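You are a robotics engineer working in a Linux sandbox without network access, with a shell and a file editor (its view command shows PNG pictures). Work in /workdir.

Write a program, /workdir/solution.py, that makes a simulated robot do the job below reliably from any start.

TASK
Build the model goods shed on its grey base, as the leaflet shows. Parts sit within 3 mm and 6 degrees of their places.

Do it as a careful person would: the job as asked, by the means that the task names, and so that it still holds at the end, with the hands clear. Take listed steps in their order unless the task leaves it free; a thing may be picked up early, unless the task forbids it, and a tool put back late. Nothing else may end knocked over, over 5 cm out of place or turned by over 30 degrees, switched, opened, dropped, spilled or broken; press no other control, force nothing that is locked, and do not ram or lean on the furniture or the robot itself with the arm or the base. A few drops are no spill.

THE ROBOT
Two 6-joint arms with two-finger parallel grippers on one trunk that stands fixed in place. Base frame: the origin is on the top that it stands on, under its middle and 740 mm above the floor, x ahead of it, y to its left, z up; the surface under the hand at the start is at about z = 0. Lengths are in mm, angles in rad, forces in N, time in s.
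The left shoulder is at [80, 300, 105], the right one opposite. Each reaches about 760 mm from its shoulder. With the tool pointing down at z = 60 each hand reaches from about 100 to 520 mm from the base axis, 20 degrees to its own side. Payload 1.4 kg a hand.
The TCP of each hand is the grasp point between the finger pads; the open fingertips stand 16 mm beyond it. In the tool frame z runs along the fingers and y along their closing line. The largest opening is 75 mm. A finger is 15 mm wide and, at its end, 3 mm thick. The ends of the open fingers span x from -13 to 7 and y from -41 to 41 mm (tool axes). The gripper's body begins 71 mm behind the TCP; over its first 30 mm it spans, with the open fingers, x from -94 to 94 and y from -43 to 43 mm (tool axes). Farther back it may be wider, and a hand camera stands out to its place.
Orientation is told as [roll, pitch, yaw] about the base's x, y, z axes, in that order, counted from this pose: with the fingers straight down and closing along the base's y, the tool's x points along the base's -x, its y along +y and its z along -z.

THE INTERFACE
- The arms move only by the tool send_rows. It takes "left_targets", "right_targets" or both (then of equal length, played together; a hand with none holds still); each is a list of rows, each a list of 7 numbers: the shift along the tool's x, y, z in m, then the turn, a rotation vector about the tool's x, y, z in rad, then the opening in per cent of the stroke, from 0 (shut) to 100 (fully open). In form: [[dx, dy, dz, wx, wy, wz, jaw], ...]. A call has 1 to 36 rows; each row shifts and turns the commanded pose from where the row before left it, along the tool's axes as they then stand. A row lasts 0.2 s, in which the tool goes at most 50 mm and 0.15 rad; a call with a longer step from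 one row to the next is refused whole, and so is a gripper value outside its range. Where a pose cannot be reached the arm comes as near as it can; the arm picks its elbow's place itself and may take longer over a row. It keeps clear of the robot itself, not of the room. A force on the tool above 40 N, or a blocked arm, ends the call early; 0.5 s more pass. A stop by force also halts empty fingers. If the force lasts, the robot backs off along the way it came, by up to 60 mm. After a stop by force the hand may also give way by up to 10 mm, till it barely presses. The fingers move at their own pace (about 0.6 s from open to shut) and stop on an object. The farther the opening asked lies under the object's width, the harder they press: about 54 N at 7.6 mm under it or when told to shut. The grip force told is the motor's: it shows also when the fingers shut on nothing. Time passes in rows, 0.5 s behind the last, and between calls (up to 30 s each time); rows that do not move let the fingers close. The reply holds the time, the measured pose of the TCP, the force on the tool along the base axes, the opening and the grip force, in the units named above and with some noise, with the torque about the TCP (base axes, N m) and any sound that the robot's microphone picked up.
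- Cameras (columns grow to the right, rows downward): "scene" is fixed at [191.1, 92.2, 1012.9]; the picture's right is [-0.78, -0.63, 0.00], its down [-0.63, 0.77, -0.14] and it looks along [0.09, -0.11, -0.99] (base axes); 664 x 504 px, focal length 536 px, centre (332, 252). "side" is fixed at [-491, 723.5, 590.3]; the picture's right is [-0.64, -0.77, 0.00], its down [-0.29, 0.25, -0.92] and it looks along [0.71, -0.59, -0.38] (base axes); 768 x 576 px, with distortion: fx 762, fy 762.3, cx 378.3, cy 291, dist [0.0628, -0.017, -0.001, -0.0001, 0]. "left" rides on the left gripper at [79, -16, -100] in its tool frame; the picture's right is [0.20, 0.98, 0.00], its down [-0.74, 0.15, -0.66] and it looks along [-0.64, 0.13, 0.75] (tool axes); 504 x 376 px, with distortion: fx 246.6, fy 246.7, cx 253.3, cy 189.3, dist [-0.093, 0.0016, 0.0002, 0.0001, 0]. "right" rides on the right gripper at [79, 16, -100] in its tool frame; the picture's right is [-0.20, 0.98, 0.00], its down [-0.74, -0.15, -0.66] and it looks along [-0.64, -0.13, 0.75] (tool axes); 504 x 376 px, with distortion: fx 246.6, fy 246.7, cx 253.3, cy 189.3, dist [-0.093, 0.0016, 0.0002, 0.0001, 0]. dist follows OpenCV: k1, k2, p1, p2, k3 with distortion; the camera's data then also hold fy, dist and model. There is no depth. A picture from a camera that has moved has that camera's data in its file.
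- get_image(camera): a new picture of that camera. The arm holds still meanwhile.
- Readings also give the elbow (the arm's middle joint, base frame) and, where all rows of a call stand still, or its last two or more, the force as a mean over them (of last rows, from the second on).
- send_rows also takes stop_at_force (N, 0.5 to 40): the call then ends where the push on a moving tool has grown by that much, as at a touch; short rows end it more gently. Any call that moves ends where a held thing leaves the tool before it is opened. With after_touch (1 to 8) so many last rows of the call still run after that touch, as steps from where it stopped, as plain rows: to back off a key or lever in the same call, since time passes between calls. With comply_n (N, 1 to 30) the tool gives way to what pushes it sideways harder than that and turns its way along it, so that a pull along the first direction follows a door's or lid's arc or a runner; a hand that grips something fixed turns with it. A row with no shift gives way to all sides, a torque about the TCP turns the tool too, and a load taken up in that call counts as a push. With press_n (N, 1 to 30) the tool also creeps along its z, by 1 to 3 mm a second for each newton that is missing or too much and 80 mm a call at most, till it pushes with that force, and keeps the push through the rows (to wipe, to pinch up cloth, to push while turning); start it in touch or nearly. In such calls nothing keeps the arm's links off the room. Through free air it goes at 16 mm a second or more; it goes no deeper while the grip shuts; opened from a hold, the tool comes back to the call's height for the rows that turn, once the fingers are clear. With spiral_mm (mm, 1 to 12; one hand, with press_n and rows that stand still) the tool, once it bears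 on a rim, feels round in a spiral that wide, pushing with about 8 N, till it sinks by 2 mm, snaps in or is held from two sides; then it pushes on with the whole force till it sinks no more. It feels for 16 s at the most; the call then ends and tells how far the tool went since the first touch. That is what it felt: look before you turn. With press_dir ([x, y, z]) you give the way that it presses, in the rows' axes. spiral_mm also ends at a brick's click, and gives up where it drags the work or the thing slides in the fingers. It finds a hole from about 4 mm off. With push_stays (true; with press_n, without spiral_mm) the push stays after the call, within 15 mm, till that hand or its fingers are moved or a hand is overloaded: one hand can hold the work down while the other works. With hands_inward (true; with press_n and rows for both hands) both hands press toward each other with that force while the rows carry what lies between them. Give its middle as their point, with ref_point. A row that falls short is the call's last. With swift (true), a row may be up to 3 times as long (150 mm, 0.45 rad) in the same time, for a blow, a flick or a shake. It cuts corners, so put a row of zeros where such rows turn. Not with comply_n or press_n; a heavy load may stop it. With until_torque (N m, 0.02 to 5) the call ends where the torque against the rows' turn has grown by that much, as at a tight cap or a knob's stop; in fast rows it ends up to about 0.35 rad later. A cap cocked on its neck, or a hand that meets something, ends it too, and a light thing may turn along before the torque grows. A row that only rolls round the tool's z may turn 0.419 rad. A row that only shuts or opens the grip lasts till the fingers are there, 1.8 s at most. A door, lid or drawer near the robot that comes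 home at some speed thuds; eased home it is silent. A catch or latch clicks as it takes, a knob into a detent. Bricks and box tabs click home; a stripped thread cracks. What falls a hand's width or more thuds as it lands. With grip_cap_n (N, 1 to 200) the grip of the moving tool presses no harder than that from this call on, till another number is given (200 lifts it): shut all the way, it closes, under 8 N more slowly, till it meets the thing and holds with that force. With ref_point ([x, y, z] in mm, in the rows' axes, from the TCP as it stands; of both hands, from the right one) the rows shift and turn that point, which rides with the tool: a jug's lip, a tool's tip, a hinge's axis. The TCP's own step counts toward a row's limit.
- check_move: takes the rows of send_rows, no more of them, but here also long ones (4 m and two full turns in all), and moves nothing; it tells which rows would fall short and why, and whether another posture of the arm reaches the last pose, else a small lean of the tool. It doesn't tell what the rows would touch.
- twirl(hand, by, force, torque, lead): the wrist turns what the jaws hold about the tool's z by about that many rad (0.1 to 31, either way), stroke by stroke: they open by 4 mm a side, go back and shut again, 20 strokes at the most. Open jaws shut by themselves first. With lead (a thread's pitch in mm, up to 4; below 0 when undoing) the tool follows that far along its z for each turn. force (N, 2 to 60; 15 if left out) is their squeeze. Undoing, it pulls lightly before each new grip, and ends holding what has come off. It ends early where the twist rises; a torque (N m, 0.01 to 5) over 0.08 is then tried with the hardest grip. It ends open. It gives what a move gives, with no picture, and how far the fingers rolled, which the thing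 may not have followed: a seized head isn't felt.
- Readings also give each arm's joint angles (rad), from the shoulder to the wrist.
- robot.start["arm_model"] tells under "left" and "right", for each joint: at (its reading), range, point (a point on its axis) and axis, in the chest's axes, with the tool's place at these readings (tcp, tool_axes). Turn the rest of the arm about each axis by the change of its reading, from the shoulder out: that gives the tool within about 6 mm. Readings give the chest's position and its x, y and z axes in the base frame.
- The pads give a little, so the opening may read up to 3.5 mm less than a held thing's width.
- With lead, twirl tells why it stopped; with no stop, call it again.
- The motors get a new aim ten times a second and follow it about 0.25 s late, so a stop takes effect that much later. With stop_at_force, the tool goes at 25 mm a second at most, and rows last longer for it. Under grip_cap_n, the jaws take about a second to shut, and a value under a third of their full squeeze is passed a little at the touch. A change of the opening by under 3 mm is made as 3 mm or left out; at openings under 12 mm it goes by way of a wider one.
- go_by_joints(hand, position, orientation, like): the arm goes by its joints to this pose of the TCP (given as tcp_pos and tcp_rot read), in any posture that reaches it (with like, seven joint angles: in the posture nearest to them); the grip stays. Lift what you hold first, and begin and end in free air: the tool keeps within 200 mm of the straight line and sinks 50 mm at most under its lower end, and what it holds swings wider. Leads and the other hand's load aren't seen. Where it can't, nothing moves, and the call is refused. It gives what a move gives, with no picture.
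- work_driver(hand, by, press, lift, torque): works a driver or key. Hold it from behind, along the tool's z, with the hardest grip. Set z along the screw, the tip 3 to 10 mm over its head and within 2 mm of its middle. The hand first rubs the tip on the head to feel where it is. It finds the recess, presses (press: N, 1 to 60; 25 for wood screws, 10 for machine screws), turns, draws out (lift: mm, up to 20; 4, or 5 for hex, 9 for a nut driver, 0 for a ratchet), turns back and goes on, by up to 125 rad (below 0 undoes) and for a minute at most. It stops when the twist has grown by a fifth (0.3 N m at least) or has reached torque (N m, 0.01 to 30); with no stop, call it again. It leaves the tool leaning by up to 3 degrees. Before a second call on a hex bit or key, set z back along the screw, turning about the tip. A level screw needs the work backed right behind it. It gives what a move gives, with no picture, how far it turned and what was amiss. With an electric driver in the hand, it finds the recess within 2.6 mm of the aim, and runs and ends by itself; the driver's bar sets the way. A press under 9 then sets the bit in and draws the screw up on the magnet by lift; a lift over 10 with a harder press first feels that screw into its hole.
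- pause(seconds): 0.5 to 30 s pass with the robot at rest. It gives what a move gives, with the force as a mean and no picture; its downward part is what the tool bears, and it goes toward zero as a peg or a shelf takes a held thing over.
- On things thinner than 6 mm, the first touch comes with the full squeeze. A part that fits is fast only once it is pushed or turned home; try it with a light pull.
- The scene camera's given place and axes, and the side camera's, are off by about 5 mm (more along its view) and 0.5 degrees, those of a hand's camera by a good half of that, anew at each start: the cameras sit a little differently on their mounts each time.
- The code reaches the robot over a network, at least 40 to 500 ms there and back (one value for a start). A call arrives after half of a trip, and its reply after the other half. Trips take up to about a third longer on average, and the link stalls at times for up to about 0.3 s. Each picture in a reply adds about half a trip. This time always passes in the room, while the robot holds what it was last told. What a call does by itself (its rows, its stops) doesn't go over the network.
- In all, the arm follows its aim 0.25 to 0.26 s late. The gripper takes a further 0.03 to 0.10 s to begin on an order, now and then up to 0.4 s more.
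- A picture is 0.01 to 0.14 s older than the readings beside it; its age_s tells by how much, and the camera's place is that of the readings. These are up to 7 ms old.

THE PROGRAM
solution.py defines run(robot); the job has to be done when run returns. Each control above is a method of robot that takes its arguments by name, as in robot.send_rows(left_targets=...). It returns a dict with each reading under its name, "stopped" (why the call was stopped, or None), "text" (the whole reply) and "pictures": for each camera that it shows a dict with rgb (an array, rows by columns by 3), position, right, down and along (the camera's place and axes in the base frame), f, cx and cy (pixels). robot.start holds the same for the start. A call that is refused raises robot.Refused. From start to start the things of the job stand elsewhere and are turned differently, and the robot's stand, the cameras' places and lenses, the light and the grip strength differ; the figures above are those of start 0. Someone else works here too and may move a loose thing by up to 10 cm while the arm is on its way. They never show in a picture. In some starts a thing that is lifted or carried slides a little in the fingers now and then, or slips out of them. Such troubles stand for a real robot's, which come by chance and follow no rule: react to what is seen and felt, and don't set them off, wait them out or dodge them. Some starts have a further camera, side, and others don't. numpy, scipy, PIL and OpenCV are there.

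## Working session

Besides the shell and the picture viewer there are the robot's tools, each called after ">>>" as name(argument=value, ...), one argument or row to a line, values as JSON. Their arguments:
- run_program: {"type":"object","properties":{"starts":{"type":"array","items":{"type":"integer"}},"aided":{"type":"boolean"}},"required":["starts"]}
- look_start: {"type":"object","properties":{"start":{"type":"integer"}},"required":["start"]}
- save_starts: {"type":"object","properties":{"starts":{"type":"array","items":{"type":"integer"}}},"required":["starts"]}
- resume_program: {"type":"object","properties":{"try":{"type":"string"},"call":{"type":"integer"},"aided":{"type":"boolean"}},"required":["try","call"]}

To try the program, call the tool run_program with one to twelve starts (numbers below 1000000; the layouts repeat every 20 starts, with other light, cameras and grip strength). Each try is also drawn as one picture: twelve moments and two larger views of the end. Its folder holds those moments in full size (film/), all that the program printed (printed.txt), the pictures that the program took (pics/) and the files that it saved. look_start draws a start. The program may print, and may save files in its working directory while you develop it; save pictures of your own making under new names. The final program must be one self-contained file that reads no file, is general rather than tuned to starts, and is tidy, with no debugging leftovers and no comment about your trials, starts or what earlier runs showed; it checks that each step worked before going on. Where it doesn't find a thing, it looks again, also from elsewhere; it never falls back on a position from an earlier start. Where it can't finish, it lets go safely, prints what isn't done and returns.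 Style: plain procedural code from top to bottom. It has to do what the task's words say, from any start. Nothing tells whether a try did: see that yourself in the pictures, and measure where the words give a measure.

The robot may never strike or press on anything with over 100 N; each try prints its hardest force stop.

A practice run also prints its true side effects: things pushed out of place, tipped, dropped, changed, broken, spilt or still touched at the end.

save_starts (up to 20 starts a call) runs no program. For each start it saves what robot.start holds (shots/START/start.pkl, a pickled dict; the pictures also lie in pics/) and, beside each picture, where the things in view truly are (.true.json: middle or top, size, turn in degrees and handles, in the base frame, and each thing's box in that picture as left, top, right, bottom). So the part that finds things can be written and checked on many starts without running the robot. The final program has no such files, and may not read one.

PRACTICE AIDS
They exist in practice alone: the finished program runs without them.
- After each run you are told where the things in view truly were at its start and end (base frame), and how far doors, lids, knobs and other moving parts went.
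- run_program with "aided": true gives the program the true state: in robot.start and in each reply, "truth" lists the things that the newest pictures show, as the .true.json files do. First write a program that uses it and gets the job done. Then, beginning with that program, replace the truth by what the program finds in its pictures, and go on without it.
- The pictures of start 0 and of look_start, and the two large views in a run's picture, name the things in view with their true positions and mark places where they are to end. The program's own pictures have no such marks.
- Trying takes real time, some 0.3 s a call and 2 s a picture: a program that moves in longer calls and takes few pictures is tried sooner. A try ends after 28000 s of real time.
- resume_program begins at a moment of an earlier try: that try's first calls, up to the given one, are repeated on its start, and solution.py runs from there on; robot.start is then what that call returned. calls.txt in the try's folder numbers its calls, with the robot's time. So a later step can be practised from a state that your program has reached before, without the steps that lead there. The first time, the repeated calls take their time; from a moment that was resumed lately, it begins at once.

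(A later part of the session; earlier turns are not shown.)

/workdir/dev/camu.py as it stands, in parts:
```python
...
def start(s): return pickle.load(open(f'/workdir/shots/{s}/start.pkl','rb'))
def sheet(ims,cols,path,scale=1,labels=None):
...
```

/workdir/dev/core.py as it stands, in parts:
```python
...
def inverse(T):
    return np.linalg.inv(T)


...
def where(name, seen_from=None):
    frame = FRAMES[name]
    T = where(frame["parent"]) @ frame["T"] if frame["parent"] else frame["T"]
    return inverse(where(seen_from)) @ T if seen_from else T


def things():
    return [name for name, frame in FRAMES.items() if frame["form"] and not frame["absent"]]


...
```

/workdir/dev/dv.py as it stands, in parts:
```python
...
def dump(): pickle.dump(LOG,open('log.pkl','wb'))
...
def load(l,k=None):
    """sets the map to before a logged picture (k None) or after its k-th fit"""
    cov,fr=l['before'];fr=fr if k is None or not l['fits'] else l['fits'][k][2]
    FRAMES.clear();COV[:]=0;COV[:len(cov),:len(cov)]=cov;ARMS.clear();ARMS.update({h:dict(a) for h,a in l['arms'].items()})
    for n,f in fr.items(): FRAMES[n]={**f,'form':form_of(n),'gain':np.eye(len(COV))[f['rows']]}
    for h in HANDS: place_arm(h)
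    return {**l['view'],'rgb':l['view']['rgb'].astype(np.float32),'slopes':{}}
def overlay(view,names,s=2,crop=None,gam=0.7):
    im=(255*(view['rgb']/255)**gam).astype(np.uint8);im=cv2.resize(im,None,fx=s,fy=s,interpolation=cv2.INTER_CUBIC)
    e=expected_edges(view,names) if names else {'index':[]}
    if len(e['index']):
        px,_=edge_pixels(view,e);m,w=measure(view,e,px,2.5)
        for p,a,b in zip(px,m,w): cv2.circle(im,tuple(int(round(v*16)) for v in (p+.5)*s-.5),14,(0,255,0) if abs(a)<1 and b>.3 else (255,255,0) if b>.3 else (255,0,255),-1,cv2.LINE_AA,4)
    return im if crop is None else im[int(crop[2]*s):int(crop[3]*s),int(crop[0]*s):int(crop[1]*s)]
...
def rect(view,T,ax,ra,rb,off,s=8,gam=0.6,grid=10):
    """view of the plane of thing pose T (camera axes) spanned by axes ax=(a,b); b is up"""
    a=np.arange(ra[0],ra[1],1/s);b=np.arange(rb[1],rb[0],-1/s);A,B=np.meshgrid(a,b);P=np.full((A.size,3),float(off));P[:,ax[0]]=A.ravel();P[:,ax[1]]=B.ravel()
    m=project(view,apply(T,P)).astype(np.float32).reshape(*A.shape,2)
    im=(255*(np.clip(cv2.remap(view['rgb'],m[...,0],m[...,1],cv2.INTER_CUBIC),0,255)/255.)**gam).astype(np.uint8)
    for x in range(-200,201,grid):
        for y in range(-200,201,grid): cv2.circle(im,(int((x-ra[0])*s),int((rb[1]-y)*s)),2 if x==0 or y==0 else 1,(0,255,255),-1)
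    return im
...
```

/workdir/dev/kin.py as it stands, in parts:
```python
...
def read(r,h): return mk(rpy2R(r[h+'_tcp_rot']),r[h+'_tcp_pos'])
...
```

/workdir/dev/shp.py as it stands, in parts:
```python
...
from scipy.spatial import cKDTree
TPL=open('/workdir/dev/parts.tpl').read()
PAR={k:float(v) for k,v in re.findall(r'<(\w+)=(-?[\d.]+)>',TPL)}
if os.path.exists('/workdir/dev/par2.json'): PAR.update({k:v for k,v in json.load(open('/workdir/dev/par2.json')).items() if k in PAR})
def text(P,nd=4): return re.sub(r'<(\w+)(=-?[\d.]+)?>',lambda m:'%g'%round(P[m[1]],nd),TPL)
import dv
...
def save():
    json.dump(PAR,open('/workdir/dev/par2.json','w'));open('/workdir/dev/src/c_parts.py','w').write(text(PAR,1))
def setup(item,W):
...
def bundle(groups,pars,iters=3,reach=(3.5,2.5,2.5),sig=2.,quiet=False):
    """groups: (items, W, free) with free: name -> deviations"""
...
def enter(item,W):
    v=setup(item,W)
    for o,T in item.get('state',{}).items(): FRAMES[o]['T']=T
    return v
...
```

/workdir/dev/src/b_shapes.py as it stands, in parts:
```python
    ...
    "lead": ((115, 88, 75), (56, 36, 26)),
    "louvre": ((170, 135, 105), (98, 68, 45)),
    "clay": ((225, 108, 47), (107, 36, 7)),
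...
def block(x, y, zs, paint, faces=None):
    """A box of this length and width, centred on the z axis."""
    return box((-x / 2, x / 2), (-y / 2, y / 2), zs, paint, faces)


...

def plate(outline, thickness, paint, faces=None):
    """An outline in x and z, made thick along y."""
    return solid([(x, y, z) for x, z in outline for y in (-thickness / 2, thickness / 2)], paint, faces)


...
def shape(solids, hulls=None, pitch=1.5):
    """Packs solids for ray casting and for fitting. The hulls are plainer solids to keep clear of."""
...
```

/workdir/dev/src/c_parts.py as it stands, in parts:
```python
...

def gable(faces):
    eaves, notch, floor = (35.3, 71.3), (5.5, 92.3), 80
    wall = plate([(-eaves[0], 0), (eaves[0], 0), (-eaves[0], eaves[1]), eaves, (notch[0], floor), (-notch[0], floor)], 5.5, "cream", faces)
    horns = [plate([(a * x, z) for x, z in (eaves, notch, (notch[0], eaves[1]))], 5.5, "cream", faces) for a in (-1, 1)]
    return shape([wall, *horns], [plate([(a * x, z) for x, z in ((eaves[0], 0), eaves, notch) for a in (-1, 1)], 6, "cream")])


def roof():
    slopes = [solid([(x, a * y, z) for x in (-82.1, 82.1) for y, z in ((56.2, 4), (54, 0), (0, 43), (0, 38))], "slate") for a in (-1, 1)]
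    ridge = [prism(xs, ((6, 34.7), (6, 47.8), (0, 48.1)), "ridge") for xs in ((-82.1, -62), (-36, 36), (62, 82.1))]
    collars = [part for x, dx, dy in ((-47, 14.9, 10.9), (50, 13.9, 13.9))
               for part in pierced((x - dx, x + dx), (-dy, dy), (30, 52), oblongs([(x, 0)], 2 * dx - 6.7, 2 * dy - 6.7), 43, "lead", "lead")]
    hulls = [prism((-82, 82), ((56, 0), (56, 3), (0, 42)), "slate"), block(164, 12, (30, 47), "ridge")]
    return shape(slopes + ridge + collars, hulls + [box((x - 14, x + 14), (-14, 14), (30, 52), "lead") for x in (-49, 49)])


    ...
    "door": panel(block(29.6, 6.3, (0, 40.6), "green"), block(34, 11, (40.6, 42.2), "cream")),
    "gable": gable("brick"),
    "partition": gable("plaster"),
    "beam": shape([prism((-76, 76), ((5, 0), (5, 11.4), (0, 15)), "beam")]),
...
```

View /workdir/v/a.png

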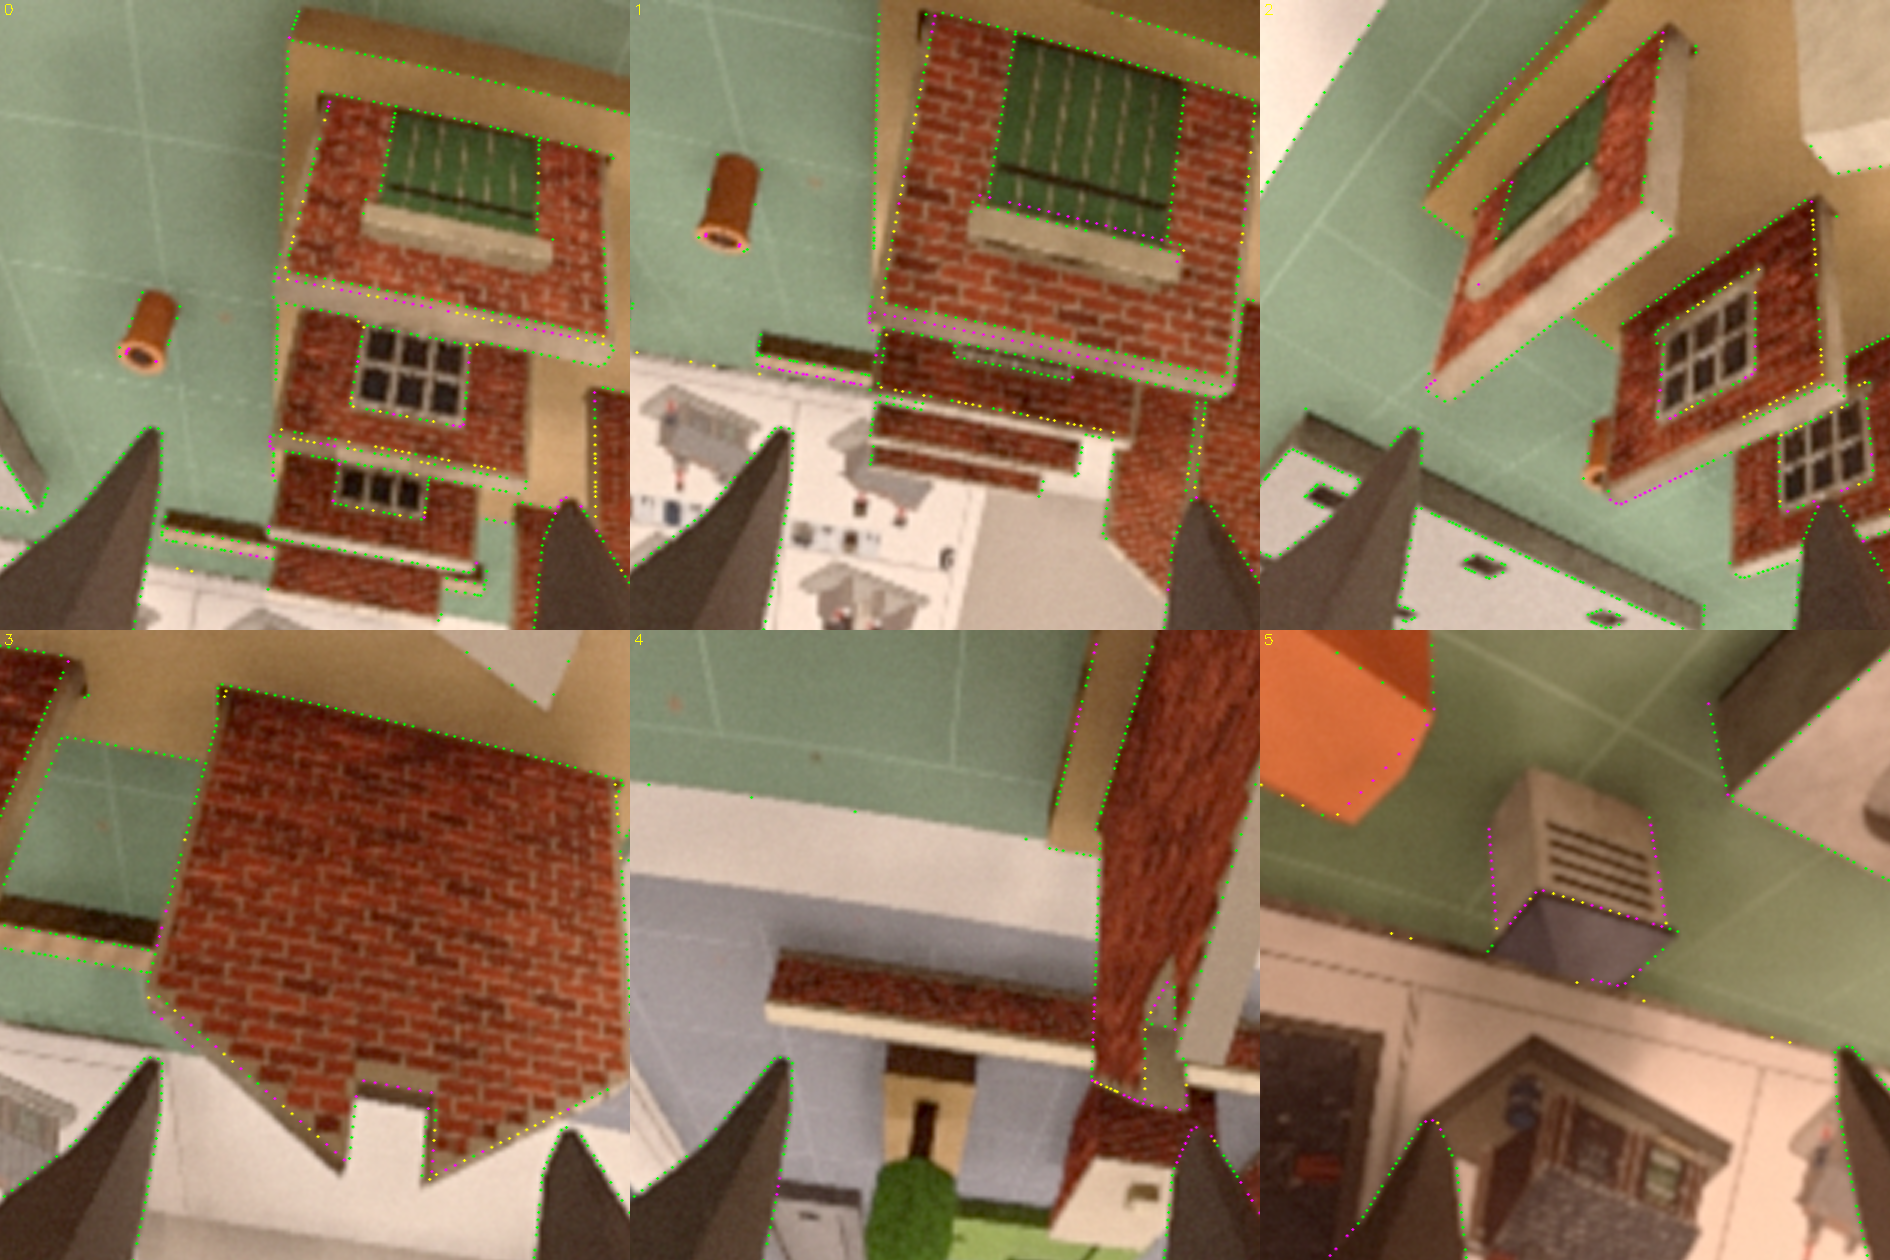

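```bash
cd /workdir/dev; cat > t2.py <<'E'
from shp import *
items,W,free=pickle.load(open('g9c.pkl','rb'))
ims=[]
def face(i,n,ax,ra,rb,off,s,grid=5):
    v=enter(items[i],W);T=where(n,'cam');c=inverse(T)[:3,3];k=3-sum(ax)
    ims.append(rect(v,T,ax,ra,rb,off*np.sign(c[k]) if k<2 else off,s,grid=grid))
face(41,'vent',(0,2),(-20,20),(-5,35),6.9,12);face(43,'vent',(0,2),(-20,20),(-5,35),6.9,12);face(45,'vent',(1,2),(-20,20),(-5,35),11,12);face(6,'gable 2',(0,2),(-40,40),(20,100),3,6)
face(25,'chimney',(0,2),(-20,20),(-5,45),9.9,9.6);face(36,'chimney',(1,2),(-20,20),(-5,45),9.9,9.6);face(31,'chimney',(0,1),(-20,20),(-20,20),41.4,12);face(46,'base',(0,1),(65,105),(-60,-20),18,12)
face(1,'door',(0,2),(-40,40),(0,80),3,6);face(0,'window 1',(0,2),(-40,40),(0,80),3,6);face(57,'roof',(1,2),(-20,20),(20,60),82,12);face(53,'roof',(1,2),(-40,40),(-10,70),82,6)
sheet(ims,4,'/workdir/v/a.png',1)
E
time python t2.py
```

```text
real	0m0.787s
user	0m1.224s
sys	0m0.068s
```

View /workdir/v/a.png

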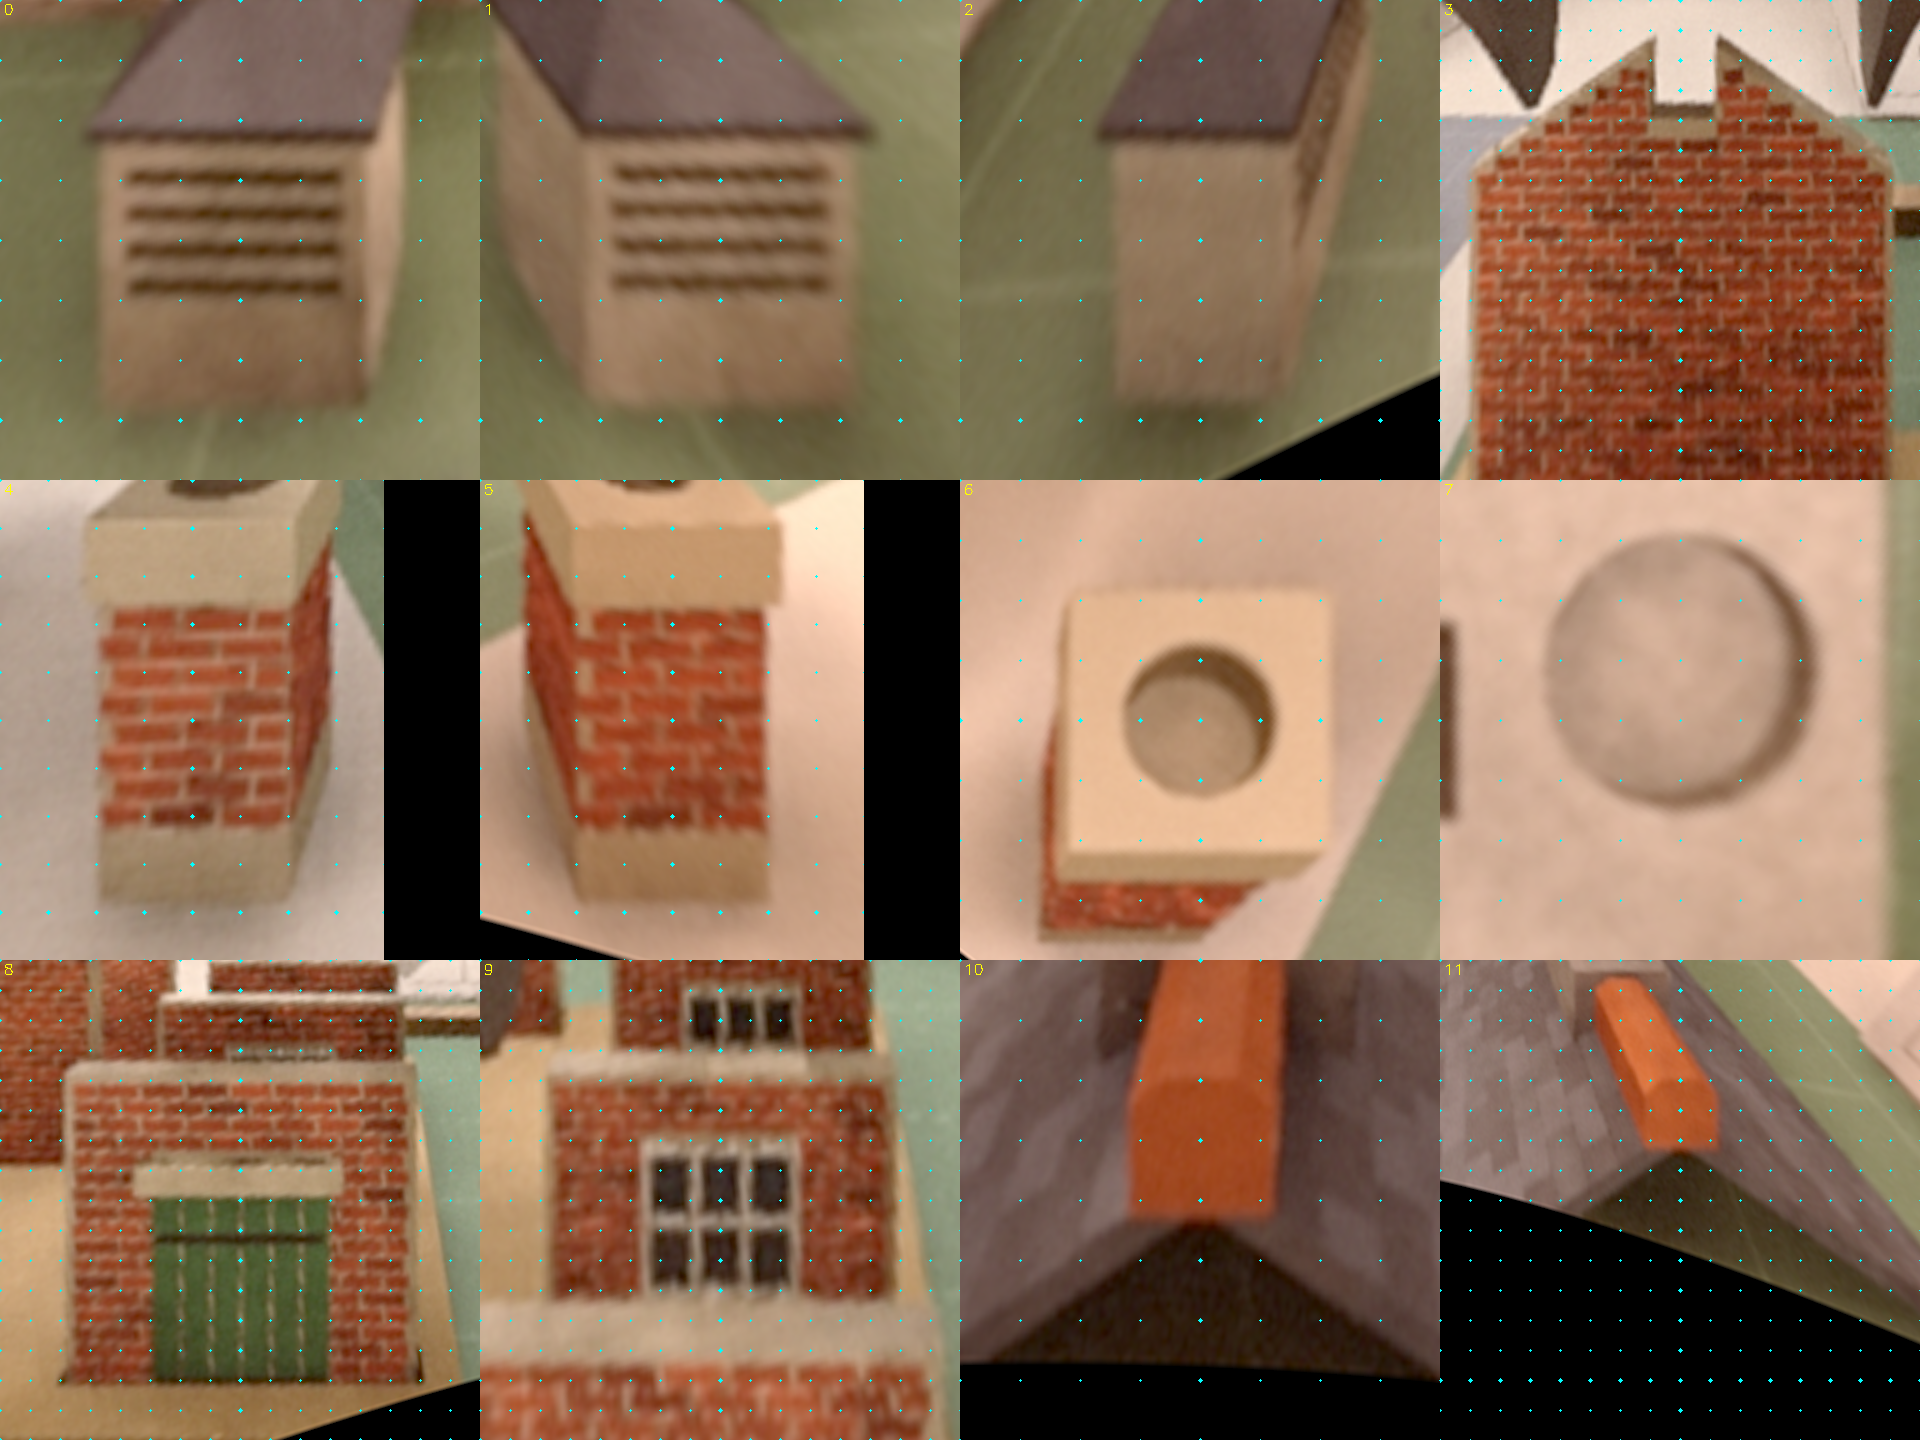

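```bash
cd /workdir/dev; python - <<'E'
import json
s=open('parts.tpl').read()
a=s.index('def gable');b=s.index('def roof')
s=s[:a]+'''def notched(half, eaves, peak, notch, floor, thickness, paint):
    """The solids of a gable-shaped plate with a notch in its peak."""
    wall = [(side * x, z) for x, z in ((half, 0), (half, eaves), (notch, floor)) for side in (-1, 1)]
    horns = [[(side * half, eaves), (side * notch, peak), (side * notch, eaves)] for side in (-1, 1)]
    return [plate(outline, thickness, paint) for outline in (wall, *horns)]


def gable(facing):
    hull = plate([(side * x, z) for x, z in ((35.5, 0), (35.5, 71.3), (5.5, 92.2)) for side in (-1, 1)], 6, "cream")
    return shape(notched(<gl=35>, <gs=72>, <gz=92>, <gn=5.5>, <gd=80>, <pt>, "cream") + facing, [hull])


'''+s[b:]
s=s.replace('"gable": gable("brick"),\n    "partition": gable("plaster"),','"gable": gable(notched(<el=34>, <es=70>, <ez=89.5>, <en=6.2>, <ed=77>, <pt> + 0.1, "brick")),\n    "partition": gable([]),')
s=s.replace('((<rgw=6>, <rgb=34>), (<rgw>, <rgs=44>), (0, <rgz=47>))','((<rgw=6>, <rgb=38.5>), (<rgw>, <rgs=44>), (<rgt=3.5>, <rgz=47>))').replace('block(164, 12, (30, 47), "ridge")','block(164, 12, (38, 50), "ridge")')
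s=s.replace('"vent": shape([block(<nl=20>, <nw=14>, (0, <n1=22>), "louvre"),','"vent": shape([block(<nl=20>, <nw=14>, (0, <n1=22>), "zinc"), block(<ll=18>, <nw> + 0.1, (<l0=10.5>, <l1=21>), "pane"),')
s=s.replace('(30, <cz=52>)','(34, <cz=52>)').replace('(30, 52), "lead")','(34, 52), "lead")')
open('parts.tpl','w').write(s)
P=json.load(open('par2.json'));P.update(rgb=38.5,rgs=47.7,rgz=50.3,rri=38.5,core=4.3,rib=3.5,d1=36.5,d2=42.5,dt=6.2);json.dump(P,open('par2.json','w'))
s=open('src/b_shapes.py').read()
s=s.replace('"louvre": ((170, 135, 105), (98, 68, 45)),','"zinc": ((190, 150, 120), (120, 85, 58)),')
s=s.replace('''def plate(outline, thickness, paint, faces=None):''','''def plate(outline, thickness, paint):''').replace('''for y in (-thickness / 2, thickness / 2)], paint, faces)''','''for y in (-thickness / 2, thickness / 2)], paint)''')
open('src/b_shapes.py','w').write(s)
import re
T=open('parts.tpl').read();Q={k:float(v) for k,v in re.findall(r'<(\w+)=(-?[\d.]+)>',T)};Q.update(P)
open('src/c_parts.py','w').write(re.sub(r'<(\w+)(=-?[\d.]+)?>',lambda m:'%g'%Q[m[1]],T))
E
cat > t2.py <<'E'
from shp import *
items,W,free=pickle.load(open('g9c.pkl','rb'))
bundle([(items,W,free)],[p for p in PAR if p not in('rwi','pk','core','rib') and p[0] not in 'fkit'],3,reach=(3,2.5))
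save();pickle.dump((items,W,free),open('g9c.pkl','wb'))
ims=[overlay(v:=enter(items[i],W),things(),3,(130,340,0,210)) for i in (3,6,41,43,53,55)]
sheet(ims,3,'/workdir/v/a.png',1)
E
time python t2.py
```

```text
it 0 median miss 0.13 46029
it 1 median miss 0.127 45663
it 2 median miss 0.127 46243
bx=101.86(0.02) by=61.95(0.02) sw=16.69(0.02) stx0=-63.85(0.10) stx1=-24.17(0.13) sty0=-57.90(0.11) sty1=-48.67(0.09) qx=81.92(0.03) qy=84.98(0.05) qz=13.73(0.07) qs=7.58(0.05) ql=61.09(0.20) qm=73.27(0.29) coret=3.89(0.07) ph=74.55(0.07) ribt=4.96(0.07) pw=8.00(0.01) pl=58.77(0.06) pt=5.50(0.02) pz=60.99(0.08) pbl=55.88(0.06) pbz=59.23(0.09) gl=35.41(0.03) gs=71.19(0.11) gz=92.23(0.11) gn=5.48(0.02) gd=79.99(0.11) rl=82.04(0.04) rw=56.19(0.03) re=4.20(0.07) rr=43.14(0.08) rri=39.68(1.16) rgw=6.01(0.01) rgb=39.07(0.07) rgs=47.82(0.07) rgt=3.17(0.09) rgz=50.27(0.08) vx=47.00(0.05) vl=14.87(0.02) vw=10.88(0.02) cx=50.02(0.04) cl=13.88(0.02) cz=52.14(0.06) ci=6.73(0.04) cf=43.18(0.07) mz=0.68(0.07) rx=41.88(0.03) ry=67.85(0.05) rh=18.13(0.07) wl=26.31(0.14) wt=5.93(0.16) w0=25.24(0.24) w1=49.66(0.15) wsl=29.48(0.26) ws0=22.74(0.16) dl=29.60(0.11) dt=6.22(0.25) d1=36.47(0.43) dll=33.89(0.24) d2=42.18(0.12) el=33.99(0.04) es=70.08(0.15) ez=89.69(0.15) en=5.70(0.08) ed=76.65(0.11) bl=75.98(0.07) bw=4.96(0.02) bh=11.41(0.08) bp=14.99(0.09) hw=19.70(0.03) h0=8.46(0.06) h1=32.55(0.06) hc=21.82(0.03) h2=41.34(0.06) nl=21.98(0.18) nw=14.26(0.12) n1=25.04(0.09) ll=18.10(0.10) l0=10.76(0.11) l1=21.62(0.12) ncl=12.42(0.04) ncw=8.49(0.05) nr=5.96(0.22) n2=31.35(0.12) ar=10.73(0.02) az=28.97(0.08) or=6.06(0.03) o1=19.91(2.00) orr=6.67(0.04) oz=22.00(0.09) od=4.39(0.08)
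{'mat': 0.88, 'wall rack': 0.94, 'base': 0.99, 'door': 0.7, 'window': 0.74, 'plain': 0.79, 'partition': 0.66, 'gable': 0.73, 'beam': 0.88, 'roof': 0.84, 'pot': 0.83, 'vent': 0.72, 'finger -1': 0.88, 'finger 1': 0.89, 'post rack': 0.97, 'post': 0.8, 'chimney': 0.87, 'barrel': 0.86}
real	0m16.954s
user	0m29.369s
sys	0m0.423s
```

View /workdir/v/a.png

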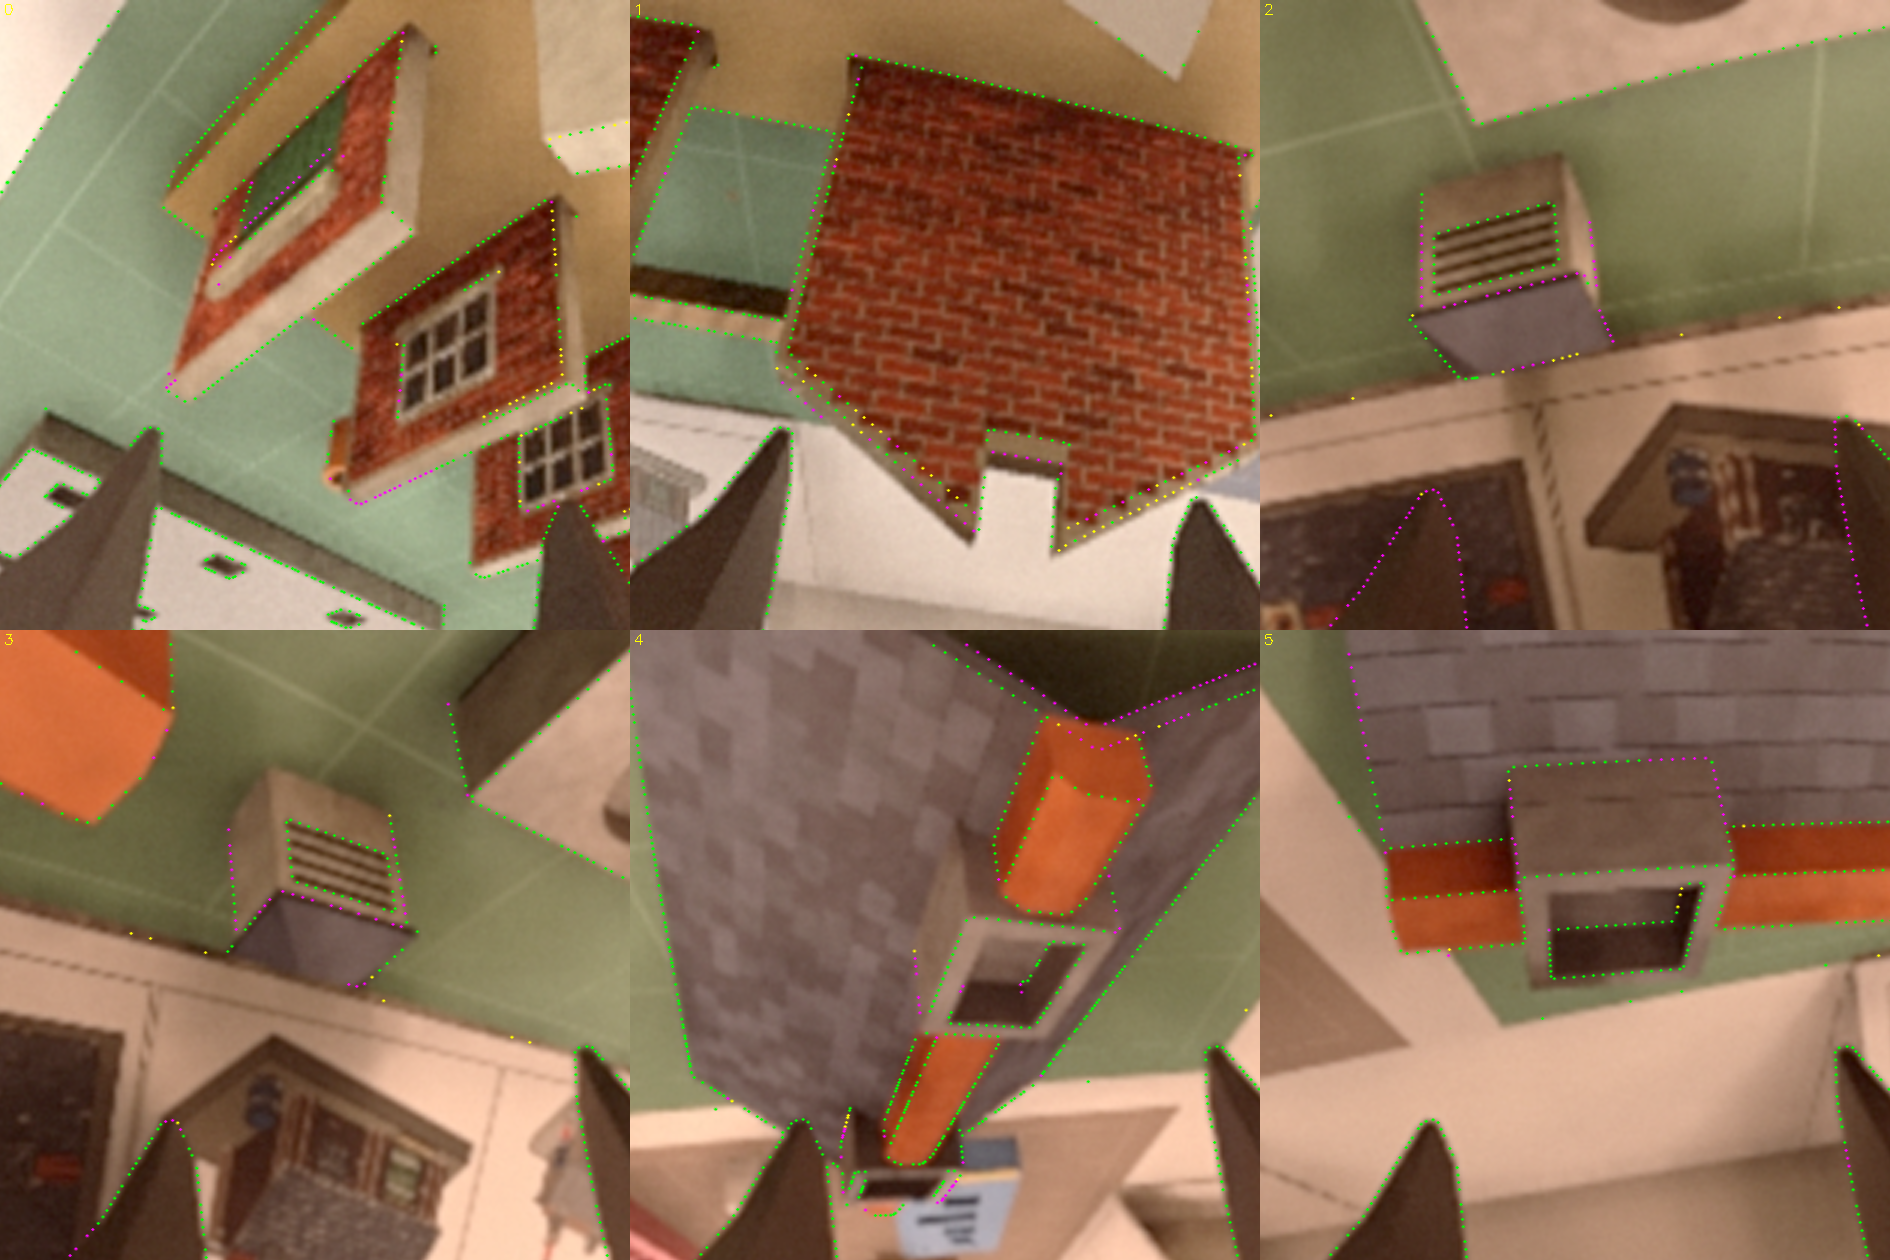

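```bash
cd /workdir/dev; python - <<'E'
import json
P=json.load(open('par2.json'));P.update(d1=38.8);json.dump(P,open('par2.json','w'))
from shp import *
save()
sheet([start(s)['pictures']['scene']['rgb'] for s in range(20)],4,'/workdir/v/a.png',0.72)
for s in range(20):
    p=start(s)['pictures']['scene'];print(s,np.round(p['position']),np.round(p['along'],2),round(p['f']),p['rgb'].shape,'dist' in p,list(start(s)['pictures']))
E
```

```text
0 [ 191.   92. 1013.] [ 0.09 -0.11 -0.99] 536 (504, 664, 3) False ['scene', 'right', 'left', 'side']
1 [ 58.  97. 993.] [ 0.25 -0.14 -0.96] 564 (504, 664, 3) False ['scene', 'right', 'left', 'side']
2 [  -8.  -12. 1012.] [ 0.29 -0.   -0.96] 692 (504, 664, 3) False ['scene', 'right', 'left', 'side']
3 [  69.   60. 1037.] [ 0.25 -0.1  -0.96] 594 (504, 664, 3) False ['scene', 'right', 'left', 'side']
4 [ 219.   64. 1026.] [ 0.01 -0.08 -1.  ] 608 (504, 664, 3) False ['scene', 'right', 'left', 'side']
5 [  85.   83. 1004.] [ 0.22 -0.12 -0.97] 557 (504, 664, 3) False ['scene', 'right', 'left', 'side']
6 [ 410.   50. 1026.] [-0.14 -0.05 -0.99] 543 (504, 664, 3) False ['scene', 'right', 'left', 'side']
7 [ 27.  71. 985.] [ 0.29 -0.05 -0.95] 634 (504, 664, 3) False ['scene', 'right', 'left', 'side']
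8 [-11.  63. 990.] [ 0.34 -0.1  -0.93] 656 (504, 664, 3) False ['scene', 'right', 'left', 'side']
9 [ 266.   50. 1035.] [-0.01 -0.07 -1.  ] 563 (504, 664, 3) False ['scene', 'right', 'left', 'side']
10 [ -64.  124. 1013.] [ 0.27 -0.15 -0.95] 622 (504, 664, 3) False ['scene', 'right', 'left', 'side']
11 [ 74. 117. 994.] [ 0.23 -0.18 -0.96] 547 (504, 664, 3) False ['scene', 'right', 'left', 'side']
12 [-301. -177. 1419.] [ 0.38 -0.02 -0.92] 692 (504, 664, 3) False ['scene', 'right', 'left', 'side']
13 [-161.  -77. 1296.] [ 0.34  0.08 -0.94] 692 (504, 664, 3) False ['scene', 'right', 'left', 'side']
14 [-94.  43. 983.] [ 0.38 -0.07 -0.92] 692 (504, 664, 3) False ['scene', 'right', 'left', 'side']
15 [-42.  14. 960.] [ 0.39  0.02 -0.92] 692 (504, 664, 3) False ['scene', 'right', 'left', 'side']
16 [ 53. -24. 994.] [ 0.2   0.09 -0.97] 574 (504, 664, 3) False ['scene', 'right', 'left', 'side']
17 [-26.  32. 972.] [ 0.37 -0.06 -0.93] 685 (504, 664, 3) False ['scene', 'right', 'left', 'side']
18 [ 109.   65. 1012.] [ 0.19 -0.1  -0.98] 554 (504, 664, 3) False ['scene', 'right', 'left', 'side']
19 [140. 225. 980.] [ 0.14 -0.27 -0.95] 583 (504, 664, 3) False ['scene', 'right', 'left', 'side']
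```

View /workdir/v/a.png

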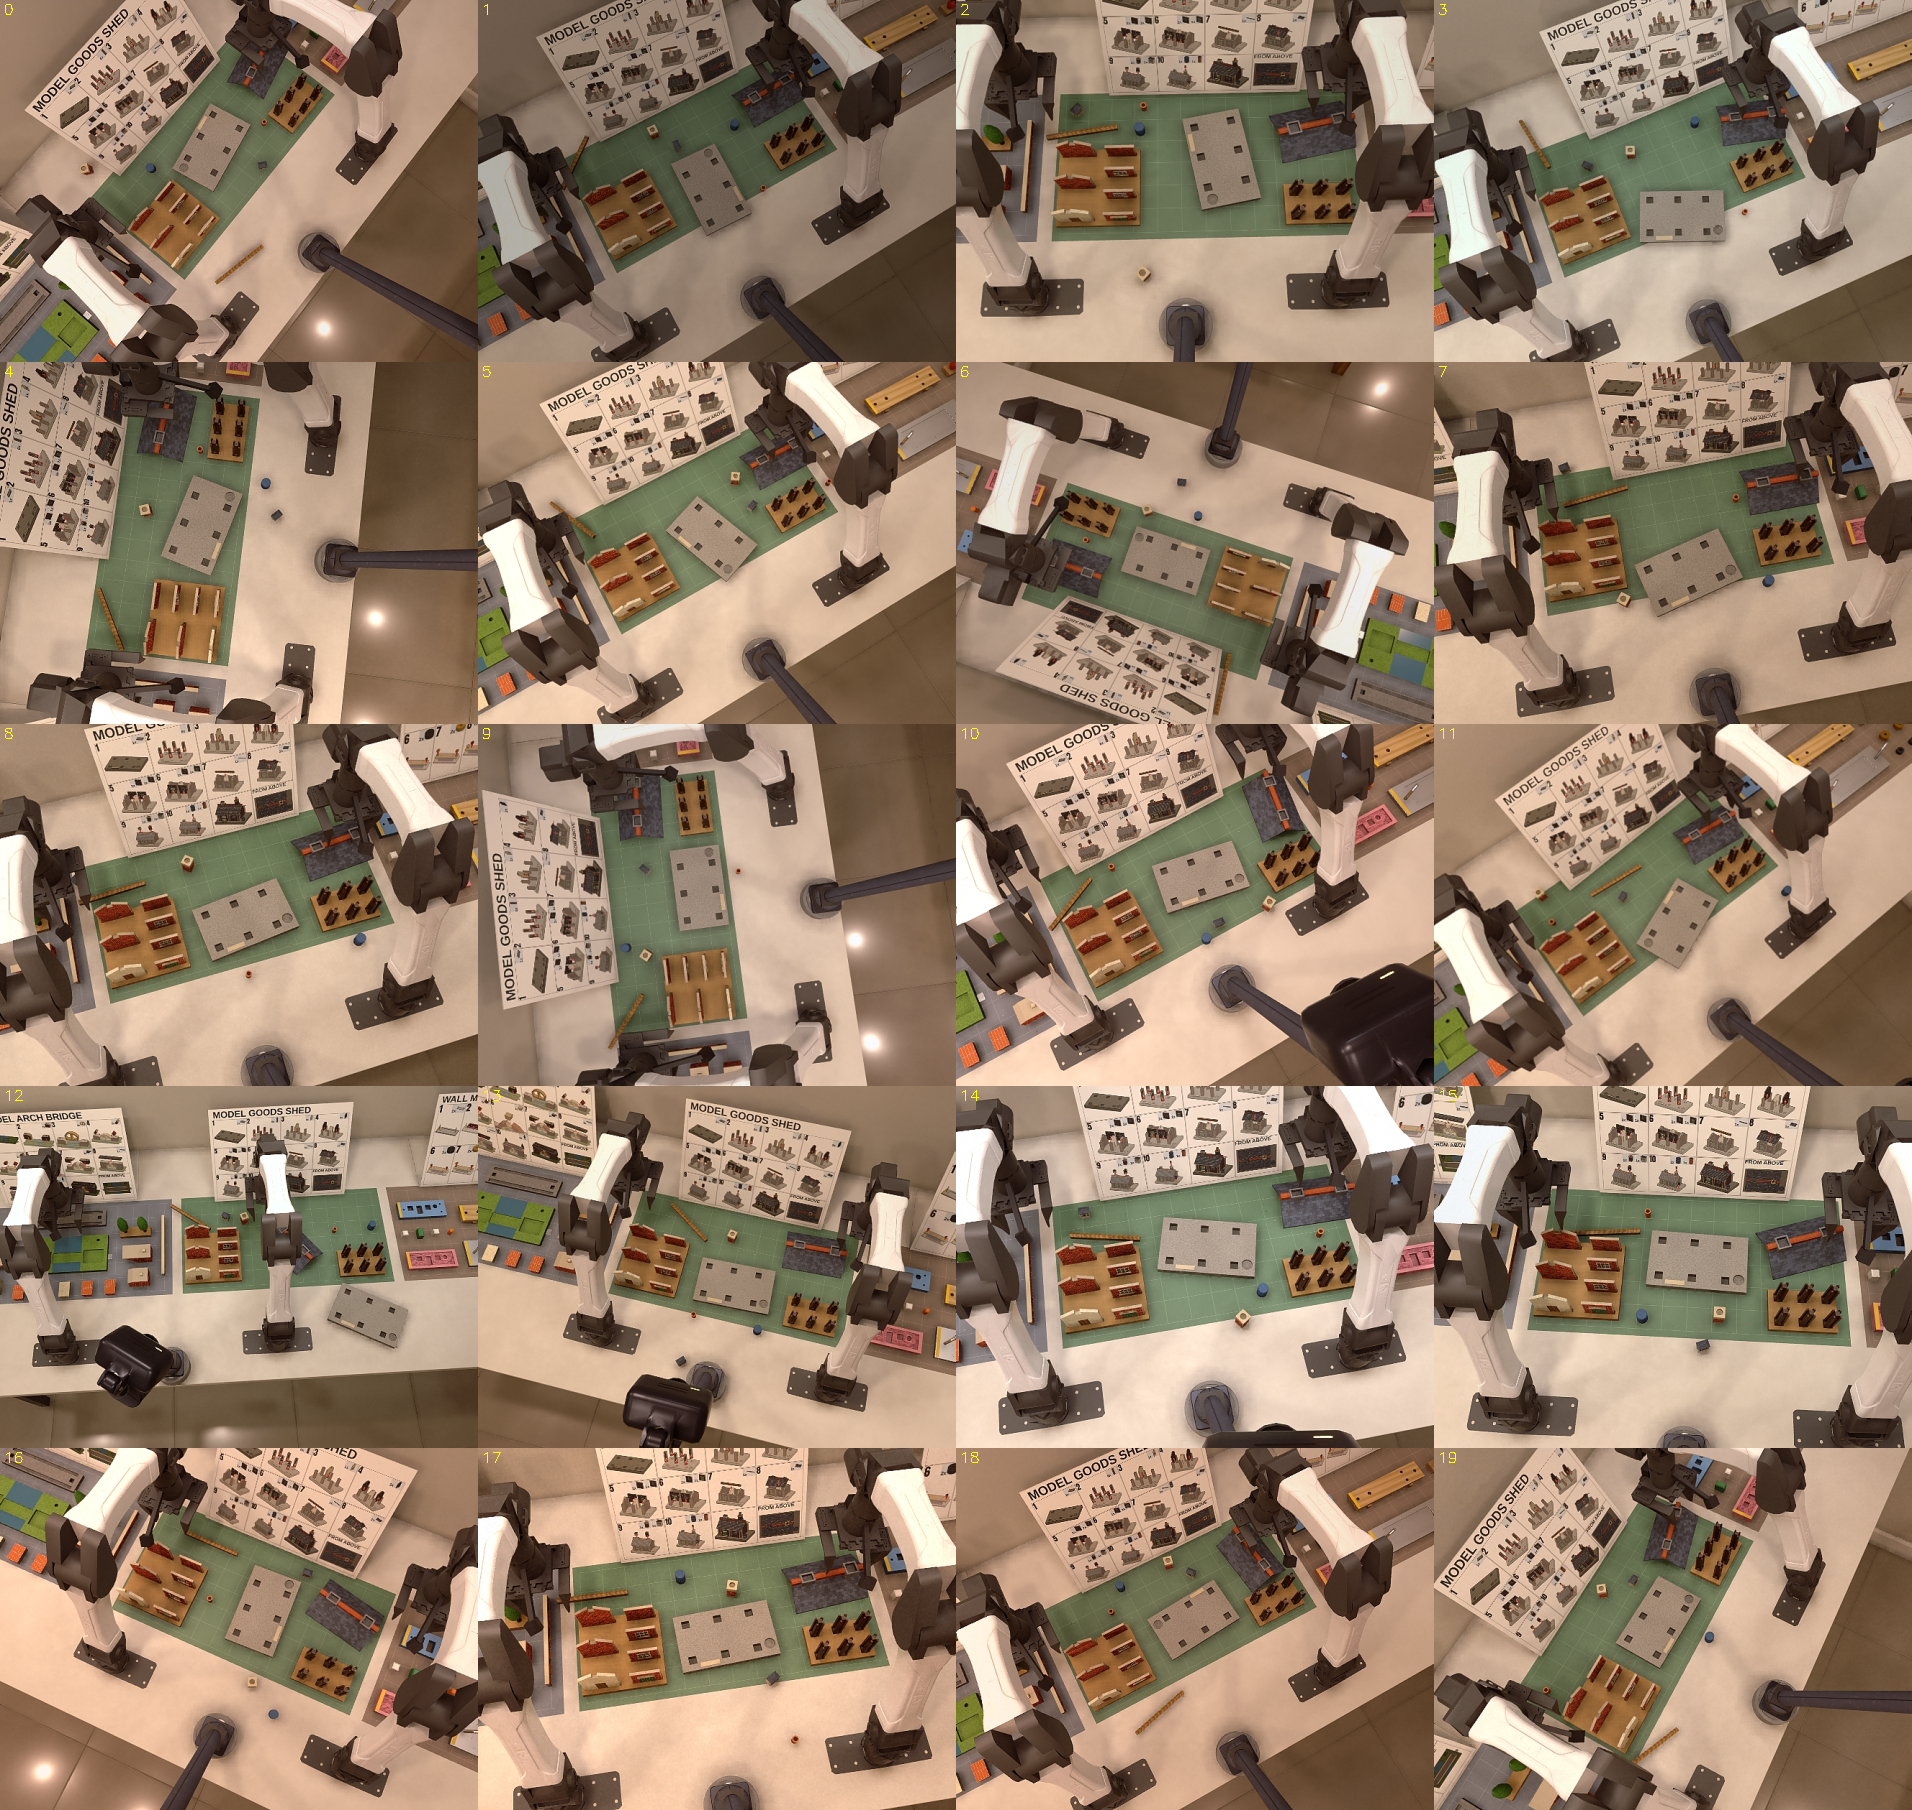

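```bash
cd /workdir/dev; python - <<'E'
from dv import *
ims=[]
for s,(x0,y0) in ((13,(260,0)),(9,(0,70))):
    im=start(s)['pictures']['scene']['rgb'][y0:y0+(220 if s==13 else 340),x0:x0+(290 if s==13 else 220)]
    im=cv2.resize(im,None,fx=3,fy=3,interpolation=cv2.INTER_CUBIC);ims.append(im)
sheet(ims,2,'/workdir/v/a.png')
E
```

```text
(no output)
```

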